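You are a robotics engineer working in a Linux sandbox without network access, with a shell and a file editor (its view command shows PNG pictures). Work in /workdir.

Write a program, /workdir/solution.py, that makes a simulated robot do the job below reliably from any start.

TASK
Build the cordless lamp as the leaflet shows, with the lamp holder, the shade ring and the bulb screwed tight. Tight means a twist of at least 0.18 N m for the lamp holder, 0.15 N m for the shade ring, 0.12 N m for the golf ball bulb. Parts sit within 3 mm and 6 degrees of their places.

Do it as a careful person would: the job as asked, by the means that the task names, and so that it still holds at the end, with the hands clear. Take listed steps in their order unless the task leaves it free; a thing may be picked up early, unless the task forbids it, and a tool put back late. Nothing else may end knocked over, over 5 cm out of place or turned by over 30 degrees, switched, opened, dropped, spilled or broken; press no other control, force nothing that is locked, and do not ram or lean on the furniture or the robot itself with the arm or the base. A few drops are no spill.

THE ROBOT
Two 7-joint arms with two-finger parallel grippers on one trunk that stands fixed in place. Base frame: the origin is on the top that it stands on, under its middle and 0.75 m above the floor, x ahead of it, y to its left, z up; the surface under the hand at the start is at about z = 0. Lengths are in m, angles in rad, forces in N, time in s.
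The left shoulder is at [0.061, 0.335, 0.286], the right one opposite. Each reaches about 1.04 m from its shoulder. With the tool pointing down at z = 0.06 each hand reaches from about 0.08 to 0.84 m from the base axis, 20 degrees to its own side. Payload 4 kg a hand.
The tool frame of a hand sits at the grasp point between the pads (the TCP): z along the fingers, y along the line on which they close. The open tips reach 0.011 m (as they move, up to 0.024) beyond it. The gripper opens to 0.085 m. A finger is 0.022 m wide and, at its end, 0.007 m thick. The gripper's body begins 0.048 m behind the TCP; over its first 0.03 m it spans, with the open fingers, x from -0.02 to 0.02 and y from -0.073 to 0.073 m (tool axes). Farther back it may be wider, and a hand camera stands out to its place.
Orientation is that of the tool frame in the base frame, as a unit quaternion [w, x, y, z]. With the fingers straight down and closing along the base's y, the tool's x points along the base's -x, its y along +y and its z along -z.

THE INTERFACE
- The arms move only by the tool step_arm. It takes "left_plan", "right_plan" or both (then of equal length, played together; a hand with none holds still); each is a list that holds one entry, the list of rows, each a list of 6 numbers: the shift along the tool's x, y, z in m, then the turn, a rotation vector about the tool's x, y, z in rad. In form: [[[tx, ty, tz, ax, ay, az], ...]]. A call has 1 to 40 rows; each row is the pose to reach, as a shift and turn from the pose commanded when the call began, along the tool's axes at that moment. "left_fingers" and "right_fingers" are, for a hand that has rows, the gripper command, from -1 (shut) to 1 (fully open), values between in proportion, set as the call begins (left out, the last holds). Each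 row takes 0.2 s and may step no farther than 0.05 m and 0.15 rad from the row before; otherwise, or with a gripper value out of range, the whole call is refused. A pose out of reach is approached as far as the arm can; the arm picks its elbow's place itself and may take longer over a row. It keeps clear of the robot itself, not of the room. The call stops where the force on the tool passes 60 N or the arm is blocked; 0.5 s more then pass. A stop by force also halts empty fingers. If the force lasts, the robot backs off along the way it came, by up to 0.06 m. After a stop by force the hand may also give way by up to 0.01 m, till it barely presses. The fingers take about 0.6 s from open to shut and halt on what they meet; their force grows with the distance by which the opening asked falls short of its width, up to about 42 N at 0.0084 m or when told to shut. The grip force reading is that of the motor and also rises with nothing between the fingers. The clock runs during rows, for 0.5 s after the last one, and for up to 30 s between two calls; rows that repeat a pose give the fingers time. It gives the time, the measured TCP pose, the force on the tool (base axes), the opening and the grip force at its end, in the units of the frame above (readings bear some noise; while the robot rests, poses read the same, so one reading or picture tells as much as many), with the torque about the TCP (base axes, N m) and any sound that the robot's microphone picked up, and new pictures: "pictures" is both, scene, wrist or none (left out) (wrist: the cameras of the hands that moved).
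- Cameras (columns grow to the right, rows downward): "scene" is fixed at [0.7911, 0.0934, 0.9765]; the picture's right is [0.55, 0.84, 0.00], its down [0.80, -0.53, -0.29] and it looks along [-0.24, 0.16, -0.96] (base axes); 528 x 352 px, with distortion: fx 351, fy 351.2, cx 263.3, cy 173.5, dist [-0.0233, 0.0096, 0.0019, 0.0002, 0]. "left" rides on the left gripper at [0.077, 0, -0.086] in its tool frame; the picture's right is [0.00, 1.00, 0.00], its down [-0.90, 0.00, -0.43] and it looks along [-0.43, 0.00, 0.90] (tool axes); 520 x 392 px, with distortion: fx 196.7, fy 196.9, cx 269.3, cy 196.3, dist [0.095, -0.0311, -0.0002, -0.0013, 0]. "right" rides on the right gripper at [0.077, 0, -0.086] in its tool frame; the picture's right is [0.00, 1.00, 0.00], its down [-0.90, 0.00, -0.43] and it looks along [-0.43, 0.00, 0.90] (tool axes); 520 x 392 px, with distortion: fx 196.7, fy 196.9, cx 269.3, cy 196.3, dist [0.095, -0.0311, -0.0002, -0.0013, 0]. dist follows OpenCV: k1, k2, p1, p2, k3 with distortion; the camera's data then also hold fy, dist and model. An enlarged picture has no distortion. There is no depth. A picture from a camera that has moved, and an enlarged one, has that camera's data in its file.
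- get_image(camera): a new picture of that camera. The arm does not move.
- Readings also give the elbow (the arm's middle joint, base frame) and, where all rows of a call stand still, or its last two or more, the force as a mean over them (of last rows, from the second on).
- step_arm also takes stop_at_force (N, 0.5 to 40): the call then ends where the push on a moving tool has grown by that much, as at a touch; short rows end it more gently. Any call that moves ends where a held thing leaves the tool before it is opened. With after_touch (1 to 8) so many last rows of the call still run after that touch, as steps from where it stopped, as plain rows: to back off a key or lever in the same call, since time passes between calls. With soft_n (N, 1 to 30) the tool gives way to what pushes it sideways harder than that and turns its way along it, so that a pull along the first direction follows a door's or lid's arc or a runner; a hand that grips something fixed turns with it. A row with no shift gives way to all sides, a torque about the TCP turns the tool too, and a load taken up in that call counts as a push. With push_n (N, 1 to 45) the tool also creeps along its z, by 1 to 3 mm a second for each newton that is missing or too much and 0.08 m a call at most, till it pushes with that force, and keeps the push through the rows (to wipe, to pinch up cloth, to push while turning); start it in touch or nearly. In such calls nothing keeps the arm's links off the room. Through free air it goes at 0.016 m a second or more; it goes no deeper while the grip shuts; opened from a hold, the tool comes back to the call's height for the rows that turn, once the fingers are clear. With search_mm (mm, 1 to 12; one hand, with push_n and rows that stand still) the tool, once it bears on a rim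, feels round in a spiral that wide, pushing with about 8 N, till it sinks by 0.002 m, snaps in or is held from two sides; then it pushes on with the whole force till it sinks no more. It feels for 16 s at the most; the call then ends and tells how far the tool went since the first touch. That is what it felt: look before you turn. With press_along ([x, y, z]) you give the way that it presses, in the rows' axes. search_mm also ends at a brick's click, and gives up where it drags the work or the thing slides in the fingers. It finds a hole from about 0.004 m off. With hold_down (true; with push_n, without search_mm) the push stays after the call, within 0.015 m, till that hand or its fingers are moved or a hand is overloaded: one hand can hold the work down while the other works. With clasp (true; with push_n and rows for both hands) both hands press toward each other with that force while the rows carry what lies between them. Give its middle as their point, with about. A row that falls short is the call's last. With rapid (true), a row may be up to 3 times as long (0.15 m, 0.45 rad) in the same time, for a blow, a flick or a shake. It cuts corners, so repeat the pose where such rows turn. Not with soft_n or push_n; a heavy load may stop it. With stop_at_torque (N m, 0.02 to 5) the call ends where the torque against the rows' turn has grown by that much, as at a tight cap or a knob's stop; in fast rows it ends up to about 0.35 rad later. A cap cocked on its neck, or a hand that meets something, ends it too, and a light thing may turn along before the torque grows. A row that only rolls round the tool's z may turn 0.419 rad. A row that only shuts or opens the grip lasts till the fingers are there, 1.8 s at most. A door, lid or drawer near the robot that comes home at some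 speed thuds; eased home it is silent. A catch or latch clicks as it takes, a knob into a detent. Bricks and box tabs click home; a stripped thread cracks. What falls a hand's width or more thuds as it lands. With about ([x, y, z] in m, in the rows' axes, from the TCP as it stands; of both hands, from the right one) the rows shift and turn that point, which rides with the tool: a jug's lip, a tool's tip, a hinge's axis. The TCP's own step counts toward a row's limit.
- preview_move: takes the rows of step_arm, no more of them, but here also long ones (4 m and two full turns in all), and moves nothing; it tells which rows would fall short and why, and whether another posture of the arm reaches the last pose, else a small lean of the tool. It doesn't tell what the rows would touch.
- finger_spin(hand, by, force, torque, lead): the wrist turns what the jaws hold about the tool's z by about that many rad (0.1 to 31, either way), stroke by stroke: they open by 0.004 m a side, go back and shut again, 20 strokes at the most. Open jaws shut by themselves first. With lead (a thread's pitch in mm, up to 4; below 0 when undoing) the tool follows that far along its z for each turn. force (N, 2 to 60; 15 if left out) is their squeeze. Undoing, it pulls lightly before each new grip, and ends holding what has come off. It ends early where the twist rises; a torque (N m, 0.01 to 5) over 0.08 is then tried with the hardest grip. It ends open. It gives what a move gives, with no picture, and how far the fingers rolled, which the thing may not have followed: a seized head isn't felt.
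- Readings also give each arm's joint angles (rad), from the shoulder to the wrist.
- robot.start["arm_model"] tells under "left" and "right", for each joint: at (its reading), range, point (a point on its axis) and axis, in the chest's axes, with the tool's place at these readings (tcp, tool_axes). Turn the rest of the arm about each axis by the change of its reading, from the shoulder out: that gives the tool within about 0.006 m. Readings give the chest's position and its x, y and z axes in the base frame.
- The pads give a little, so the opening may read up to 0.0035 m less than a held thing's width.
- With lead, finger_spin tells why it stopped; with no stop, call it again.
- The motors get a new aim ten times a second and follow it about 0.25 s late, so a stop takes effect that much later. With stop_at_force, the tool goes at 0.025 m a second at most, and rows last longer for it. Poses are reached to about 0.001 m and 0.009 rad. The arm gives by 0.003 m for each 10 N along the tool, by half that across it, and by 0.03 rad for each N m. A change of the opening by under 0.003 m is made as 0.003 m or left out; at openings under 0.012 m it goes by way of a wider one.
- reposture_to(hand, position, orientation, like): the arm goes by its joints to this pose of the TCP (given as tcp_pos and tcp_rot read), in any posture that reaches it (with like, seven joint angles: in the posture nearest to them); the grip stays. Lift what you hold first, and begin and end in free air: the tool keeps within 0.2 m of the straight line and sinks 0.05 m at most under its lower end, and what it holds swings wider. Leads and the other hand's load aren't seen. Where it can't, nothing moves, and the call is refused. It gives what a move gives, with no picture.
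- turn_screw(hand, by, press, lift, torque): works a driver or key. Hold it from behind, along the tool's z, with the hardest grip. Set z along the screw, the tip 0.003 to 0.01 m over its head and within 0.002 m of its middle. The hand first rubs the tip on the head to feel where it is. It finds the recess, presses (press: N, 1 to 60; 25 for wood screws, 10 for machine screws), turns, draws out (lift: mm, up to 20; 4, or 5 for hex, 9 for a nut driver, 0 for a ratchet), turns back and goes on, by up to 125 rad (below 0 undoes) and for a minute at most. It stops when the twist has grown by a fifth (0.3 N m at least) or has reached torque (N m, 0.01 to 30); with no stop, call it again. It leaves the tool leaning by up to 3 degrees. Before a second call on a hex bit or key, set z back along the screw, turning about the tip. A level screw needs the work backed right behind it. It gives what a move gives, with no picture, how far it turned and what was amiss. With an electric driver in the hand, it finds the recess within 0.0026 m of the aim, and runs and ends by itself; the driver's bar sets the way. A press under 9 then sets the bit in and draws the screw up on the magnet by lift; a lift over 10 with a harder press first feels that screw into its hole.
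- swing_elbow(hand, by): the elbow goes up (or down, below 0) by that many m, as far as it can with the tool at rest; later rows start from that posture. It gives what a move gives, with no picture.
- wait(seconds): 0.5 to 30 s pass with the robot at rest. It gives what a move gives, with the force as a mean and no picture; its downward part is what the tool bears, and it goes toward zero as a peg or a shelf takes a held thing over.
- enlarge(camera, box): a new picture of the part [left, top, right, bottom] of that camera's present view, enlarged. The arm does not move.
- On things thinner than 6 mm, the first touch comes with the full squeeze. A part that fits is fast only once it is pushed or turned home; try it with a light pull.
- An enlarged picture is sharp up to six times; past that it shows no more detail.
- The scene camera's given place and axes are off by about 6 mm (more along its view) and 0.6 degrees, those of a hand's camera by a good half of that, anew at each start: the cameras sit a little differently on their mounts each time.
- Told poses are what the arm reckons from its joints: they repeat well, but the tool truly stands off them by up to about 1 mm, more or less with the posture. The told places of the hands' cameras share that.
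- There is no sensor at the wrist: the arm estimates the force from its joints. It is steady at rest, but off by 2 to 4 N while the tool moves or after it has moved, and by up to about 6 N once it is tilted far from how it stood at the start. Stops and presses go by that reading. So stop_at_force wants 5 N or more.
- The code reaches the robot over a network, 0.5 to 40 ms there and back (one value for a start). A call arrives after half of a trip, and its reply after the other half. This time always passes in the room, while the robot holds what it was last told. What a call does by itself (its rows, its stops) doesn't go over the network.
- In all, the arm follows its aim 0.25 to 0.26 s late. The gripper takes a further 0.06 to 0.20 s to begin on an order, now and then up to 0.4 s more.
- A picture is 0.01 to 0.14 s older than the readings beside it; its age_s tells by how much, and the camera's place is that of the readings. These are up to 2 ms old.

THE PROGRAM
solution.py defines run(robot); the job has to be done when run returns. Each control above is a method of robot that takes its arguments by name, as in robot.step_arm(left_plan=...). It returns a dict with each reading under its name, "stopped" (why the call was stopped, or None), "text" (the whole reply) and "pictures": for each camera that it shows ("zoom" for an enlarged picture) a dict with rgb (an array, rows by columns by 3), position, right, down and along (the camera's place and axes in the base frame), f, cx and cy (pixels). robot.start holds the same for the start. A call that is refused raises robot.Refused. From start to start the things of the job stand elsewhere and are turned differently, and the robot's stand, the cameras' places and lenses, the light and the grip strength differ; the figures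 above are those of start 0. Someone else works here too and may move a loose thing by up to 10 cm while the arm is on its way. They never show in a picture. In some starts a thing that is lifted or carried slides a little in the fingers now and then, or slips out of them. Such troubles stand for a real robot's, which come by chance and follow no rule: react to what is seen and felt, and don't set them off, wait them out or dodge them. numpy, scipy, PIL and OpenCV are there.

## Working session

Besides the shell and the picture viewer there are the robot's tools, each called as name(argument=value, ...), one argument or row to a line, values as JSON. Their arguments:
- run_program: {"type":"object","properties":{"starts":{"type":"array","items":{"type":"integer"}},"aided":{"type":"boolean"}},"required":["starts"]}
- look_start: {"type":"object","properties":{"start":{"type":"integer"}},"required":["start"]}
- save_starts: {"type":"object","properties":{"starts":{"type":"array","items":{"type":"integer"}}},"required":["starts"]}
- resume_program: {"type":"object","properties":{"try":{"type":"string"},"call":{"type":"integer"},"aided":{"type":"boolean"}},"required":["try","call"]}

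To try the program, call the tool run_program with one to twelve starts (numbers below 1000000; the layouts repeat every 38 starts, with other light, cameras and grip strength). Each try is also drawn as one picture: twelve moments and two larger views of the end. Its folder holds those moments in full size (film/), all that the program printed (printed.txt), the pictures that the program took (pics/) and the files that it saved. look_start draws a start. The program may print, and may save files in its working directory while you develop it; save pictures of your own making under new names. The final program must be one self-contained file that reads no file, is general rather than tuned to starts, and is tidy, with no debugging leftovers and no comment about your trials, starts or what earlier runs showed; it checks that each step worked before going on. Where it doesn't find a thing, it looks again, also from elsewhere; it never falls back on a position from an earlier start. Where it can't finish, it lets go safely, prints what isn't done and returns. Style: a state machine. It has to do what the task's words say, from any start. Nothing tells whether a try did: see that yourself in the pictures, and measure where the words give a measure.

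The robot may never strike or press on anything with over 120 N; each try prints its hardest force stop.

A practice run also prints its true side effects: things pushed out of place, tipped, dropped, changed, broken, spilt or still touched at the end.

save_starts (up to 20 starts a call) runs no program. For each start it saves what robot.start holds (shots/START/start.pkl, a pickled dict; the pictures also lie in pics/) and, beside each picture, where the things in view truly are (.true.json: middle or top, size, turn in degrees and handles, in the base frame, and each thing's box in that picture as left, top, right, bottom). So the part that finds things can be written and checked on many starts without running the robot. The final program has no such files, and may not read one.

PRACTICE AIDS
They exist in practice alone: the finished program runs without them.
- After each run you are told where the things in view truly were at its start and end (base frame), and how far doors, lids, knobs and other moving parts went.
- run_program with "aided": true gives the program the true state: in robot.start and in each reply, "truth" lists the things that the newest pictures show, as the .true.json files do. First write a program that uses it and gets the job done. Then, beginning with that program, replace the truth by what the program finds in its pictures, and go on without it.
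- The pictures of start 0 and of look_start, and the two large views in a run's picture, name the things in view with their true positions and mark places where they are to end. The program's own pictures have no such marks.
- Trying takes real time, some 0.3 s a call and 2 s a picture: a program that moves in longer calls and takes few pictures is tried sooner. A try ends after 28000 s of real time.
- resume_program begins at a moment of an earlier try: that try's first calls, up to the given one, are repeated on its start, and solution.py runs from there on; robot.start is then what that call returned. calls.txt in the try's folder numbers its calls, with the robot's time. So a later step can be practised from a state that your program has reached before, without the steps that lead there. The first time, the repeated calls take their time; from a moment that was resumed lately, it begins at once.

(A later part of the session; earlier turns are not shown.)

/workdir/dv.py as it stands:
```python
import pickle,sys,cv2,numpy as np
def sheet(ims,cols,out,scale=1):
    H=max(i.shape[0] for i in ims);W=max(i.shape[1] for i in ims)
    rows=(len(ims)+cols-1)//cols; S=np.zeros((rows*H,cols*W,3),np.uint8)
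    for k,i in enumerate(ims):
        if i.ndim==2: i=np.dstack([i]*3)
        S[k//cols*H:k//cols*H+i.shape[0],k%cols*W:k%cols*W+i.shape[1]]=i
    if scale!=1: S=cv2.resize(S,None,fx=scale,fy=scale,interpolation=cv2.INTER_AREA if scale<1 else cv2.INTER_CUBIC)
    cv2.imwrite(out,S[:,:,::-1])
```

```bash
cd /workdir && cat src/p2.py
```

```text
# ------------------------------------------------------------------- parts

def circle(radius, height, count=48):
    """Points of a circle round a part's axis; radius and height in mm."""
    angles = np.arange(count) * 2 * math.pi / count
    return np.stack([radius * np.cos(angles), radius * np.sin(angles), np.full(count, height)], 1) / 1000


@dataclass(frozen=True)
class Piece:
    """A convex solid of revolution, in mm.

    profile: (radius, height) pairs; outline: how far its silhouette can be trusted;
    creases: (radius, height, outward and upward part of the face's normal, trust).
    """
    profile: tuple
    outline: float
    creases: tuple = ()

    @cached_property
    def cloud(self):
        return np.vstack([circle(r, h) for r, h in self.profile])


@dataclass(frozen=True, eq=False)
class Kind:
    """A kind of part. Lengths in m; heights count from its lower end."""
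    name: str
    pieces: tuple
    width: float = 0.0     # where the pads take it
    waist: float = 0.0     # the best height for the pads' middle
    ledge: float = 0.0     # the pads have to reach down to here
    tones: tuple = ()      # ranges of its dim and its middling brightness, relative to the table's
    two_way: bool = False  # fits either way up
    contrast: float = 1.0  # how well its edges show from afar

    @cached_property
    def height(self):
        return max(h for piece in self.pieces for _, h in piece.profile) / 1000

    @cached_property
    def radius(self):
        return max(r for piece in self.pieces for r, _ in piece.profile) / 1000

    @cached_property
    def cloud(self):
        return np.vstack([piece.cloud[::3] for piece in self.pieces])


def both_ends(height, *creases):
    """Creases (radius, depth under the end face, trust) at the upper and the lower end."""
    return tuple((r, height * (1 + way) / 2 - way * sunk, 0, way, trust)
                 for way in (1, -1) for r, sunk, trust in creases)


def ball(name, diameter, height):
    radius, half = diameter / 2, height / 2
    steps = np.linspace(-1, 1, 21) * math.asin(half / radius)
    profile = tuple((radius * math.cos(a), half + radius * math.sin(a)) for a in steps)
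    return Kind(name, (Piece(profile, 1.0, both_ends(height, (5.75, 0.5, 1.0))),),
                diameter / 1000, half / 1000, half / 1000 - 0.004, ((0.8, 1.2), (1.05, 1.32)), True)


def tube(name, diameter, height):
    radius = diameter / 2
    profile = ((radius - 0.7, 0), (radius, 0.7), (radius, height - 0.7), (radius - 0.7, height))
    ends = both_ends(height, (radius - 0.7, 0, 0.5), (radius, 0.7, 0.7), (6.7, 0, 0.7), (5.75, 1, 1.0))
    return Kind(name, (Piece(profile, 0.25, ends),),
                diameter / 1000, height / 2000, height / 1000 - 0.006, ((0.0, 0.85), (0.3, 2.0)), True)


COLLAR = Kind("foot collar", (Piece(((20, 0), (20, 9), (12, 18)), 0.25, (
    (20, 9, 0.75, 0.66, 0.7), (12, 18, 0, 1, 1.0), (20, 0, 0, -1, 1.0),
    *both_ends(18, (6.7, 0, 0.7), (5.75, 1, 1.0)))),), 0.040, 0.005, 0.005, ((0.2, 0.75), (0.5, 1.5)))
LARGE_BALL = ball("large ball", 56, 52)
MEDIUM_BALL = ball("medium ball", 48, 43)
SMALL_BALL = ball("small ball", 40, 34)
BALLS = (LARGE_BALL, MEDIUM_BALL, SMALL_BALL)
SPACER = tube("spacer", 24, 12)
SLEEVE = tube("neck sleeve", 19, 24)
HOLDER = Kind("lamp holder", (
    Piece(((11, 0), (11, 14)), 0.7, ((11, 0, 0, -1, 0.5), (5.4, 0, 0, -1, 1.0))),
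    Piece(((15.5, 14), (17.7, 19), (17.7, 36)), 1.0),
    Piece(((13.2, 36), (13.2, 56), (12.5, 58)), 0.3, ((12.5, 58, 0, 1, 1.0), (7.4, 57.4, 0, 1, 1.0)))),
    0.035, 0.028, 0.029, ((0.3, 1.1), (1.1, 2.0)))
HOLDER_TOP = Kind("holder's top", (
    Piece(((13.2, 0), (13.2, 2), (12.5, 4)), 0.3, ((12.5, 4, 0, 1, 1.0), (7.4, 3.4, 0, 1, 1.0))),))
RING = Kind("shade ring", (Piece(((19.5, 0), (20.2, 1), (20.2, 14), (19.5, 15)), 1.0, both_ends(
    15, (19.5, 0, 0.7), (14.4, 0, 0.5), (13.3, 1.2, 1.0))),),
    0.040, 0.013, 0.009, ((0.0, 0.45), (0.15, 0.8)), True, 0.8)
BULB = Kind("bulb", (
    Piece(((5.5, 0), (6.6, 1.5), (6.6, 14)), 0.7),
    Piece(((10.5, 14), (17.5, 25), (17.5, 36), (14.7, 44), (8, 49), (2, 50)), 1.0)),
    0.035, 0.031, 0.028, ((0.95, 2.0), (1.47, 2.2)))
SHADE = Kind("shade", (Piece(((80, 0), (80, 90)), 0.1, (
    (80, 90, 0, 1, 0.5), (77.7, 90, 0, 1, 0.5), (23.5, 35, 0, 1, 1.0), (14.1, 35, 0, 1, 1.0))),),
    0.002, 0.070, 0.068)
BASE = Kind("lamp base", (Piece(((50, 0), (50, 11)), 0.0), Piece(((59, 11), (58.7, 16), (52, 20)), 1.0)))
HUB = 0.0235        # radius of the shade's hub
CAP_WIDTH = 0.0132  # of the bulb
PEG_HEIGHT = 0.024
ROD = Kind("rod", (Piece(((5, 0), (5, 208)), 1.0),))
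TOUCH_DOT = Kind("touch dot", (Piece(((8, 0), (8, 6)), 1.0),))
ROD_TIP = Kind("rod tip", (Piece(((5, 0), (5, 9), (3.9, 10)), 0.7, ((3.9, 10, 0, 1, 1.0),)),))


@dataclass
class Thing:
    """A part and where it is: the origin is on its axis at its lower end, z is its axis."""
    kind: Kind
    pose: Pose
    score: float = 0.0

    @property
    def axis(self):
        return self.pose.R[:, 2]

    @property
    def middle(self):
        return self.at(self.kind.height / 2)

    def at(self, height):
        return self.pose.p + self.axis * height

    def cloud(self):
        return self.pose.to_base(self.kind.cloud)


def posed(kind, middle, axis=UP):
    """A thing with its middle and its axis given; the y of its frame is level."""
    axes = turn(UP * bearing(axis)) @ turn([0.0, angle_between(UP, axis), 0.0])
    return Thing(kind, Pose(middle - axes[:, 2] * kind.height / 2, axes))


# ------------------------------------------------------------------ seeing

def camera_frame(picture):
    axes = np.column_stack([picture["right"], picture["down"], picture["along"]])
    return Pose(np.array(picture["position"]), Rotation.from_matrix(axes).as_matrix())


class View:
    """A picture with its camera."""
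    TINTS = np.array([[-0.2, -0.14], [0.26, -0.285]])  # of tray and table: red and blue over green, as logarithms

    def __init__(self, picture, frame):
        self.rgb, self.frame = picture["rgb"], frame
        self.focal = np.array([picture["f"], picture.get("fy", picture["f"])])
        self.centre = np.array([picture["cx"], picture["cy"]])
        self.dist = np.array(picture.get("dist", np.zeros(5)), float)
        self.size = np.array(self.rgb.shape[1::-1])
        image = cv2.GaussianBlur(self.rgb.astype(np.float32), (0, 0), 0.9)
        self.light = image.mean(2)
        tint = np.log((image[..., ::2] + 4) / (image[..., 1:2] + 4))
        casts = (tint[self.light > 60][::7, None] - self.TINTS).reshape(-1, 2)
        casts = casts[abs(casts).max(1) < 0.13]
        red, blue = np.moveaxis(tint - (np.median(casts, 0) if len(casts) > 500 else 0.0), 2, 0)
        self.wood = (red > 0.13) & (red - blue > 0.31) & (self.light > 45)
        self.green = (red < -0.11) & (red > -0.42) & (blue < -0.045) & (self.light > 25)
        self.grey = ~self.green & (red - blue < 0.17) & (red > -0.2)
        self.blurred = {}
        toned = np.sqrt(image + 4)
        self.gx, self.gy = (cv2.Sobel(toned, -1, dx, 1 - dx, scale=0.125) for dx in (1, 0))
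        xx, yy, xy = ((a * b).sum(2) for a, b in ((self.gx, self.gx), (self.gy, self.gy), (self.gx, self.gy)))
        self.grain = max(float(np.sqrt(np.percentile(xx + yy, 30))), 0.02)
        self.flow = np.dstack([xx - yy, 2 * xy]) / (xx + yy + (4 * self.grain) ** 2)[..., None]

    def project(self, points):
        local = self.frame.to_local(points)
        flat = np.clip(local[..., :2] / np.maximum(local[..., 2:], 1e-3), -2.0, 2.0)
        if self.dist.any():
            k1, k2, p1, p2, k3 = self.dist
            x, y = flat[..., 0], flat[..., 1]
            rr = np.minimum(x * x + y * y, 3.0)
            gain = 1 + rr * (k1 + rr * (k2 + rr * k3))
            flat = np.stack([x * gain + 2 * p1 * x * y + p2 * (rr + 2 * x * x),
                             y * gain + p1 * (rr + 2 * y * y) + 2 * p2 * x * y], -1)
        return flat * self.focal + self.centre

    def rays(self, pixels):
        flat = (np.reshape(pixels, (-1, 1, 2)) - self.centre) / self.focal
        flat = cv2.undistortPoints(flat, np.eye(3), self.dist).reshape(-1, 2)
        return unit(np.column_stack([flat, np.ones(len(flat))])) @ self.frame.R.T

    def on_level(self, pixels, height):
        """Where the rays of these pixels meet a level plane."""
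        rays = self.rays(pixels)
        return self.frame.p + rays * ((height - self.frame.p[2]) / np.minimum(rays[:, 2:], -1e-3))

    def reduced(self, factor):
        """The same view with fewer pixels, and so with less grain."""
        rgb = cv2.resize(self.rgb, None, fx=factor, fy=factor, interpolation=cv2.INTER_AREA)
        (f, fy), (cx, cy) = self.focal * factor, (self.centre + 0.5) * factor - 0.5
        return View(dict(rgb=rgb, f=f, fy=fy, cx=cx, cy=cy, dist=self.dist), self.frame)

    def soft_flow(self, blur):
        """Edge directions, blurred by about so many pixels."""
        blur = round(blur * 2) / 2
        if blur not in self.blurred:
            self.blurred[blur] = cv2.GaussianBlur(self.flow, (0, 0), blur)
        return self.blurred[blur]

    def holds(self, pixels, border=2):
        return ((pixels > border) & (pixels < self.size - 1 - border)).all(-1)

    def pixel_size(self, point):
        return self.frame.to_local(point)[2] / self.focal[0]

    def silhouette(self, thing, grow=0):
        mask = np.zeros(self.rgb.shape[:2], np.uint8)
        for piece in thing.kind.pieces:
            pixels = self.project(thing.pose.to_base(piece.cloud))
            cv2.fillConvexPoly(mask, cv2.convexHull(pixels.round().astype(np.int32)), 1)
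        return widen(mask, grow)


def depth(mask):
    """Distance of each pixel from the outside of a mask."""
    return cv2.distanceTransform(mask.astype(np.uint8), cv2.DIST_L2, cv2.DIST_MASK_PRECISE)


def widen(mask, by):
    """Grows a mask by so many pixels, or shrinks it."""
    return depth(mask == 0) <= by if by >= 0 else depth(mask) > -by


def sample(image, pixels):
    pixels = pixels.astype(np.float32)
    return cv2.remap(image, pixels[..., 0], pixels[..., 1], cv2.INTER_LINEAR)


def edges_of(thing, view, spacing=3.0):
    """Points on the visible edges of a thing, their normals in the picture, and their trust."""
    eye = thing.pose.to_local(view.frame.p)
    pieces = sorted(thing.kind.pieces, key=lambda piece: abs(np.mean(piece.profile, 0)[1] / 1000 - eye[2]))
    found, covers = [], []
    for piece in pieces:
        pixels = view.project(thing.pose.to_base(piece.cloud))
        hull = cv2.convexHull(pixels.astype(np.float32), returnPoints=False)[:, 0]
        loops = [(piece.cloud[hull], None, piece.outline)]
        loops += [(circle(r, h), (out, up), trust) for r, h, out, up, trust in piece.creases]
        for loop, face, trust in loops:
            loop = np.vstack([loop, loop[:1]])
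            path = view.project(thing.pose.to_base(loop))
            run = np.r_[0, np.cumsum(np.linalg.norm(np.diff(path, axis=0), axis=1))]
            count = int(np.clip(run[-1] / spacing, 8, 90))
            stops = (np.arange(count) + 0.5) * run[-1] / count
            points = np.column_stack([np.interp(stops, run, c) for c in loop.T])
            at = view.project(thing.pose.to_base(points))
            along = np.column_stack([np.interp(stops + 1, run, c, period=run[-1])
                                     - np.interp(stops - 1, run, c, period=run[-1]) for c in path.T])
            seen = np.ones(count, bool)
            if face:
                normal = unit(points * [1, 1, 0]) * face[0] + UP * face[1]
                seen &= (normal * unit(eye - points)).sum(1) > 0.15
            for cover in covers:
                side, to = np.roll(cover, -1, 0) - cover, at[:, None] - cover
                inward = unit(side)[:, 0] * to[..., 1] - unit(side)[:, 1] * to[..., 0]
                seen &= inward.min(1) < -1.0
            found.append(np.column_stack([thing.pose.to_base(points), unit(along[:, ::-1] * [1, -1]),
                                          np.full(count, trust)])[seen])
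        covers.append(pixels[hull])
    found = np.vstack(found)
    return found[:, :3], found[:, 3:5], found[:, 5]


def agreement(flow, pixels, normals, trust):
    """How well the picture's edges run along the given ones: about 1 at best, 0 by chance."""
    doubled = np.column_stack([normals[:, 0] ** 2 - normals[:, 1] ** 2, 2 * normals[:, 0] * normals[:, 1]])
    met = sample(flow, pixels.reshape(-1, len(normals), 2))
    return (met * doubled).sum(2) @ trust / trust.sum()


def slide(thing, view, reach):
    """Slides a thing across the view, up to reach, to where its edges agree best with the picture."""
    points, normals, trust = edges_of(thing, view, 4.0)
    extent = reach / view.pixel_size(thing.middle)
    step = max(1.0, extent / 20)
    grid = np.arange(-extent, extent + step, step)
    shifts = np.stack(np.meshgrid(grid, grid), -1).reshape(-1, 2)
    scores = agreement(view.soft_flow(0.7 * step), view.project(points) + shifts[:, None], normals, trust)
    middle = view.project(thing.middle)
    start, end = view.rays([middle, middle + shifts[scores.argmax()]])
    if start[2] < -0.6:
        start, end = start / -start[2], end / -end[2]
    distance = np.linalg.norm(thing.middle - view.frame.p) / np.linalg.norm(start)
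    return Thing(thing.kind, thing.pose.shifted((end - start) * distance), float(scores.max()))


def fit(thing, view, rise=0.0005, lean=0.003, reach=0.002):
    """Pulls a thing's edges onto the picture's. rise and lean: how far its height and axis may give."""
    kind, prior = thing.kind, thing
    size = view.pixel_size(thing.middle)
    give = np.array([1.0, 1.0, rise, lean, lean, lean])
    for share in (1.0, 1.0, 0.7, 0.5, 0.35, 0.25, 0.25):
        points, normals, trust = edges_of(thing, view)
        pixels = view.project(points)
        window = max(2.0, share * reach / size)
        offsets = np.linspace(-window, window, 2 * math.ceil(window * 2) + 1)
        line = pixels[:, None] + normals[:, None] * offsets[:, None]
        slope = np.linalg.norm(sample(view.gx, line) * normals[:, :1, None]
                               + sample(view.gy, line) * normals[:, 1:, None], axis=2)
        peaks = (slope > np.roll(slope, 1, 1)) & (slope >= np.roll(slope, -1, 1))
        peaks[:, [0, -1]] = False
        merit = peaks * slope * np.exp(-(offsets / window) ** 2)
        best = merit.argmax(1)
        strength = (slope * peaks)[np.arange(len(best)), best]
        miss = offsets[best]
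        weight = trust * view.holds(pixels) * strength ** 2 / (strength ** 2 + (4 * view.grain) ** 2)
        moves = np.hstack([np.tile(np.eye(3), (len(points), 1, 1)),
                           np.cross(np.eye(3), (points - thing.middle)[:, None])])
        J = ((view.project(points[:, None] + 1e-5 * moves) - pixels[:, None]) * normals[:, None]).sum(2) / 1e-5
        drift = np.r_[thing.middle - prior.middle, np.cross(prior.axis, thing.axis)]
        noise = max(1.5, 0.0006 / size)
        change = np.zeros(6)
        for _ in range(4):
            w = weight / (1 + ((miss - J @ change) / (0.4 * window)) ** 2) / noise ** 2
            change = np.linalg.solve((J.T * w) @ J + np.diag(give ** -2), (J.T * w) @ miss - drift / give ** 2)
        thing = posed(kind, thing.middle + change[:3], turn(change[3:]) @ thing.axis)
    points, normals, trust = edges_of(thing, view)
    thing.score = float(agreement(view.flow, view.project(points), normals, trust)[0])
    return thing


def around(count, lean):
    """Directions that lean so far from the vertical, all round."""
    return [turn(UP * 2 * math.pi * i / count) @ [math.sin(lean), 0.0, math.cos(lean)] for i in range(count)]


def resting(kind, spot, axis):
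    """A thing with its middle over spot and its lowest point at spot's height."""
    thing = posed(kind, spot, axis)
    return Thing(kind, thing.pose.shifted(UP * (spot[2] - thing.cloud()[:, 2].min())))


def stances(kind, toppled):
    """The axes to try for a part. A ball's is left to its bore."""
    if not toppled or kind in (SHADE, BASE, *BALLS):
        return [UP]
    if kind.two_way:
        return [UP] + around(24, math.pi / 2)[:12] + around(8, 0.4) + around(12, 0.8)
    return [UP, -UP] + around(24, math.pi / 2)


def bulb_stances(view, pixel):
    """The axes to try for a bulb with its globe at this pixel: if it lies, its grey cap sticks out."""
    ways = np.array(around(72, math.pi / 2))
    globe = level(view.on_level(pixel, BULB.radius + 0.003)[0], 0.016)

    def grey(places):
        points = np.stack([globe - (out * ways + aside * np.cross(UP, ways)) / 1000 for out, aside in places])
        return sample(view.grey.astype(np.float32), view.project(points)).mean(0)

    signs = grey(product((23, 25, 27), (-3, 0, 3))) - grey([*product((24, 29), (-11, 11)), (37, -4), (37, 4)])
    if signs.max() < 0.6:
        return [UP]
    return [unit(way + UP * rise) for rise in (0.0, 0.5) for way in ways[signs > signs.max() - 0.2]]


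def bore_signs(ball, view, axes):
    """How clearly a bore along each of these axes shows through the glass, by its two rims and its sides."""
    eye, half = unit(view.frame.p - ball.middle), ball.kind.height / 2 - 0.0005
    view = view.reduced(min(view.pixel_size(ball.middle) / 0.0004, 1.0))
    size = view.pixel_size(ball.middle)
    axes = axes * np.where(axes @ eye < 0, -1, 1)[:, None]
    across = unit(np.cross(axes, eye))
    frames = np.stack([across, np.cross(axes, across), axes], 1)
    rim = circle(5.75, 0, 20)
    rims = np.vstack([rim + UP * half, rim - UP * half])
    sides = (rim[::10, None] + UP * np.arange(-half, half, 0.0018)[:, None]).reshape(-1, 3)
    points = np.vstack([rims, sides]) @ frames
    steps = np.vstack([unit(np.cross(UP, rims)), np.tile(UP, (len(sides), 1))]) @ frames * size
    pixels = view.project(ball.middle + points)
    x, y = np.moveaxis(view.project(ball.middle + points + steps) - pixels, 2, 0)
    doubled = np.dstack([y * y - x * x, -2 * x * y]) / (np.hypot(x, y)[..., None] + 1e-6)
    met = (sample(view.soft_flow(max(0.0005 / size, 0.5)), pixels) * doubled).sum(2)
    inside = np.linalg.norm(np.cross(points, eye), axis=2) < ball.kind.radius - 0.003
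    return (met * inside) @ np.where(np.arange(met.shape[1]) < len(rim), 1.0, 0.7) / len(rim)


def bored(ball, view, rise):
    """The ball as it is, or fitted anew if its bore shows much more clearly along another axis."""
    axes = np.vstack([circle(math.sin(lean), math.cos(lean), math.ceil(130 * math.sin(lean)))
                      for lean in np.linspace(0.02, 1.55, 33)]) * 1000
    signs = bore_signs(ball, view, axes)
    if signs.max() < max(1.6 * signs[abs(axes @ ball.axis) > 0.98].max(), 0.3):
        return ball
    fits = [fit(posed(ball.kind, ball.middle, axis), view, rise, 0.2) for axis in axes[signs.argsort()[:-100:-9]]]
    return max(fits, key=lambda ball: ball.score + 0.5 * bore_signs(ball, view, ball.axis[None])[0])


def best_fit(guesses, view, reach, rise, lean, lead=0.04):
    """Fits the first guess and the likeliest others, which have to beat its score by lead."""
    first, *others = (slide(guess, view, reach) for guess in guesses)
    best = fit(first, view, rise, lean)
    bar = best.score + lead
    for guess in sorted(others, key=lambda thing: -thing.score)[:3]:
        guess = fit(guess, view, rise, max(lean, 0.2))
        if guess.score > bar:
            best, bar = guess, guess.score
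    return bored(best, view, rise) if best.kind in BALLS and best.score > 0.3 else best


def ground_of(view, size):
    """Pixels of table and tray; small islands of wood, such as pegs, are left out."""
    return view.green | union(blobs(view.wood, (0.03 / size) ** 2), view.wood.shape)


def plausible(thing, view, ground):
    """From 0 to 1: the thing stands free on table or tray, and has the tones of its kind."""
    kind, size = thing.kind, view.pixel_size(thing.middle)
    if kind is SHADE:
        return 1.0
    inside = view.silhouette(thing)
    halo = widen(inside, 0.006 / size) & ~widen(inside, 0.002 / size)
    inside = widen(inside, -0.002 / size)
    if not inside.any() or not (halo & ground).any():
        return 0.0
    value = min(1.0, 0.35 + 0.8 * ground[halo].mean())
    light = view.light[inside]
    table = np.median((view.light / np.where(view.green, 0.67, 1.0))[ground])
    for tone, (low, high) in zip(np.percentile(light, [10, 50]), kind.tones):
        excess = max(min(low * table, 240) - tone, tone - high * table, 0) / table
        value *= math.exp(-(excess / 0.2) ** 2)
    return value * min(1.0, view.grey[inside].mean() / 0.35)


def spots(other, size):
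    """Middles and half widths of the blobs of a mask."""
    other = widen(widen(other, 0.003 / size), -0.003 / size)
    other = ~union(blobs(~other, (0.034 / size) ** 2), other.shape)
    deep = cv2.GaussianBlur(depth(np.pad(other, 1))[1:-1, 1:-1], (0, 0), 1.0) * size
    peaks = (deep == cv2.dilate(deep, np.ones((9, 9)))) & (deep > 0.0033) & (deep < 0.075)
    found = []
    for y, x in sorted(zip(*np.nonzero(peaks)), key=lambda at: -deep[at]):
        if all(np.hypot(x - u, y - v) * size > max(half, 0.012) for (u, v), half in found):
            found.append(((x, y), deep[y, x]))
    return found


def hull_of(mask):
    hull = np.zeros(mask.shape, np.uint8)
    if mask.any():
        cv2.fillConvexPoly(hull, cv2.convexHull(cv2.findNonZero(mask.astype(np.uint8))), 1)
    return hull > 0


def blobs(mask, least):
    """The connected pieces of a mask that have at least so many pixels, largest first."""
    count, labels, stats, _ = cv2.connectedComponentsWithStats(mask.astype(np.uint8), connectivity=4)
    areas = stats[:, cv2.CC_STAT_AREA]
    return [labels == i for i in sorted(range(1, count), key=lambda i: -areas[i]) if areas[i] >= least]


def trays_of(green, size):
    """Fills in the trays from those of their pixels that show."""
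    return union([hull_of(piece) for piece in blobs(widen(green, -0.002 / size), (0.06 / size) ** 2)], green.shape)


def union(masks, shape):
    return np.any([np.zeros(shape, bool), *masks], 0)


def covered(view, things, margin):
    """The pixels that these things take up."""
    return union([view.silhouette(thing, margin / view.pixel_size(thing.middle)) for thing in things],
                 view.light.shape)


def identify(view, ground, pixel, kinds, toppled):
    """A thing of each of these kinds that fits the blob at a pixel."""
    found = []
    for kind in kinds:
        spot = level(view.on_level(pixel, 0.003 + min(kind.height / 2, 0.035))[0], 0.003)
        axes = bulb_stances(view, pixel) if kind is BULB else stances(kind, toppled)
        thing = best_fit([resting(kind, spot, axis) for axis in axes], view, 0.014, 0.002, 0.03)
        thing.score /= kind.contrast
        if thing.score > 0.45 and view.holds(view.project(thing.middle), 0.01 / view.pixel_size(spot)):
            thing.score *= plausible(thing, view, ground)
            found.append(thing)
    return found


def recognise(view, kinds, known=(), toppled=False):
    """The things of these kinds that a view from above shows beside the known ones, likeliest first."""
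    size = view.pixel_size(view.on_level(view.size / 2, 0.02)[0])
    ground = ground_of(view, size)
    table = widen(hull_of(widen(ground, -0.012 / size)), 0.04 / size)
    radii = {kind: HUB if kind is SHADE else kind.radius for kind in kinds}
    found, kept = [], []
    for pixel, half in spots(table & ~ground & ~covered(view, known, 0.004), size):
        sized = [kind for kind in kinds if 0.5 * min(radii[kind], kind.height) < half < 1.35 * radii[kind] + 0.004]
        things = identify(view, ground, pixel, sized, False)
        if toppled and not any(thing.score > 0.7 for thing in things):
            things = identify(view, ground, pixel, sized, True)
        found += [thing for thing in things if thing.score > 0.45]
    for thing in apart(sorted(found, key=lambda thing: -thing.score)):
        column, row = view.project(thing.middle).round().astype(int)
        if not covered(view, kept, 0.003)[row, column]:
            kept.append(thing)
    return kept


def clutter(view, known):
    """Pegs and whatever else stands on the trays beside the known things."""
    size = view.pixel_size(view.on_level(view.size / 2, 0.02)[0])
    hidden = covered(view, known, 0.002)
    trays = trays_of(view.green & ~hidden, size)
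    return [posed(tube("peg", 2000 * half + 2, PEG_HEIGHT * 1000), view.on_level(pixel, PEG_HEIGHT / 2)[0])
            for pixel, half in spots(trays & ~view.green & ~hidden, size)]


def overlap(a, b):
    return span(a.middle, b.middle) < 0.75 * (a.kind.radius + b.kind.radius)


def apart(things):
    """Drops each thing that would stand inside an earlier one."""
    kept = []
    for thing in things:
        if not any(overlap(thing, other) for other in kept):
            kept.append(thing)
    return kept


def darkest_dot(view, base):
    """Brightness against its surroundings, and offset, of the touch dot on the base's near half."""
    offsets = circle(39, 0, 180)
    offsets = offsets[offsets @ (view.frame.p - base.middle) > 0]
    places = (base.at(BASE.height) + offsets)[:, None]
    dot = sample(view.light, view.project(places + circle(4.5, 0, 12))).mean(1)
    beside = np.percentile(sample(view.light, view.project(places + circle(9, 0, 16))), 15, axis=1)
    best = (dot / (beside + 1)).argmin()
    return float(dot[best] / (beside[best] + 1)), offsets[best]


def spoked(shade, view):
    """The shade with the x of its frame along one of its three spokes."""
    cone = np.array([circle(radius, np.interp(radius, (23, 78), (34, 2)), 360) for radius in range(30, 70, 2)])
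    pixels = view.project(shade.pose.to_base(cone))
    tone = np.sqrt(sample(view.light, pixels))
    ridge = np.maximum((tone - np.roll(tone, 4, 1)) * (tone - np.roll(tone, -4, 1)), 0) ** 0.5
    votes = np.median(ridge * view.holds(pixels), 0).reshape(3, 120).sum(0)
    votes = votes + np.roll(votes, 1) + np.roll(votes, -1)
    return Thing(SHADE, shade.pose @ spun(math.radians(votes.argmax())), shade.score)
```

```bash
cd /workdir && ls runs/027_start54/pics/*.png | tail -42 | xargs -n1 basename | tr '\n' ' '; echo; python3 - <<'E'
from vd import *
fs=sorted(glob.glob('runs/027_start54/pics/*.png'))[-15:]
ims=[]
for f in fs:
    im=cv2.resize(cv2.imread(f)[...,::-1],(392,392)); cv2.putText(im,f.split('/')[-1][:-4],(5,15),0,.5,(255,255,0),1); ims.append(im)
sheet(ims,5,'v/a.png',1.0)
E
ls runs/027_start55/pics/*.png | xargs -n1 basename | tr '\n' ' '
```

```text
264_zoom.png 266_zoom.png 276_zoom.png 279_zoom.png 280_right.png 283_zoom.png 289_zoom.png 291_zoom.png 294_zoom.png 303_zoom.png 367_zoom.png 369_zoom.png 372_zoom.png 375_zoom.png 376_right.png 379_zoom.png 385_zoom.png 388_zoom.png 390_zoom.png 399_zoom.png 402_zoom.png 403_right.png 407_zoom.png 414_zoom.png 416_zoom.png 418_zoom.png 428_zoom.png 469_zoom.png 471_zoom.png 474_zoom.png 475_right.png 478_zoom.png 485_zoom.png 487_zoom.png 488_zoom.png 489_zoom.png 490_zoom.png 491_zoom.png 492_zoom.png 493_zoom.png 494_zoom.png 495_zoom.png 
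000_left.png 000_right.png 000_scene.png 008_scene.png 011_left.png 012_zoom.png 015_zoom.png 016_zoom.png 018_zoom.png 021_zoom.png 022_zoom.png 024_zoom.png 025_zoom.png 028_zoom.png 030_zoom.png 031_zoom.png 035_zoom.png 036_left.png 040_zoom.png 041_left.png 046_zoom.png 047_left.png 051_zoom.png 052_left.png 057_zoom.png 058_left.png 062_zoom.png 063_left.png 068_zoom.png 075_zoom.png 079_zoom.png 081_zoom.png 092_zoom.png 094_zoom.png 097_zoom.png 100_zoom.png 101_left.png 105_zoom.png 112_zoom.png 116_zoom.png 118_zoom.png 128_zoom.png 131_zoom.png 133_zoom.png 136_zoom.png 137_left.png 141_zoom.png 142_left.png 146_zoom.png 147_left.png 151_zoom.png 152_left.png 156_zoom.png 157_left.png 162_zoom.png 163_left.png 167_zoom.png 168_left.png 172_zoom.png 173_left.png 179_zoom.png 180_left.png 184_zoom.png 185_left.png 189_zoom.png 190_left.png 194_zoom.png 195_left.png 199_zoom.png 200_left.png 204_zoom.png 205_left.png 210_zoom.png 211_left.png 214_zoom.png 215_left.png 219_zoom.png 220_left.png 224_zoom.png 225_left.png 231_zoom.png 232_left.png 236_zoom.png 237_left.png 240_zoom.png 241_left.png 245_zoom.png 246_left.png 250_zoom.png 251_left.png 254_zoom.png 255_left.png 260_zoom.png 261_left.png 264_zoom.png 265_left.png 269_zoom.png 270_left.png 274_zoom.png 275_left.png 279_zoom.png 280_left.png 284_zoom.png 285_left.png 
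```

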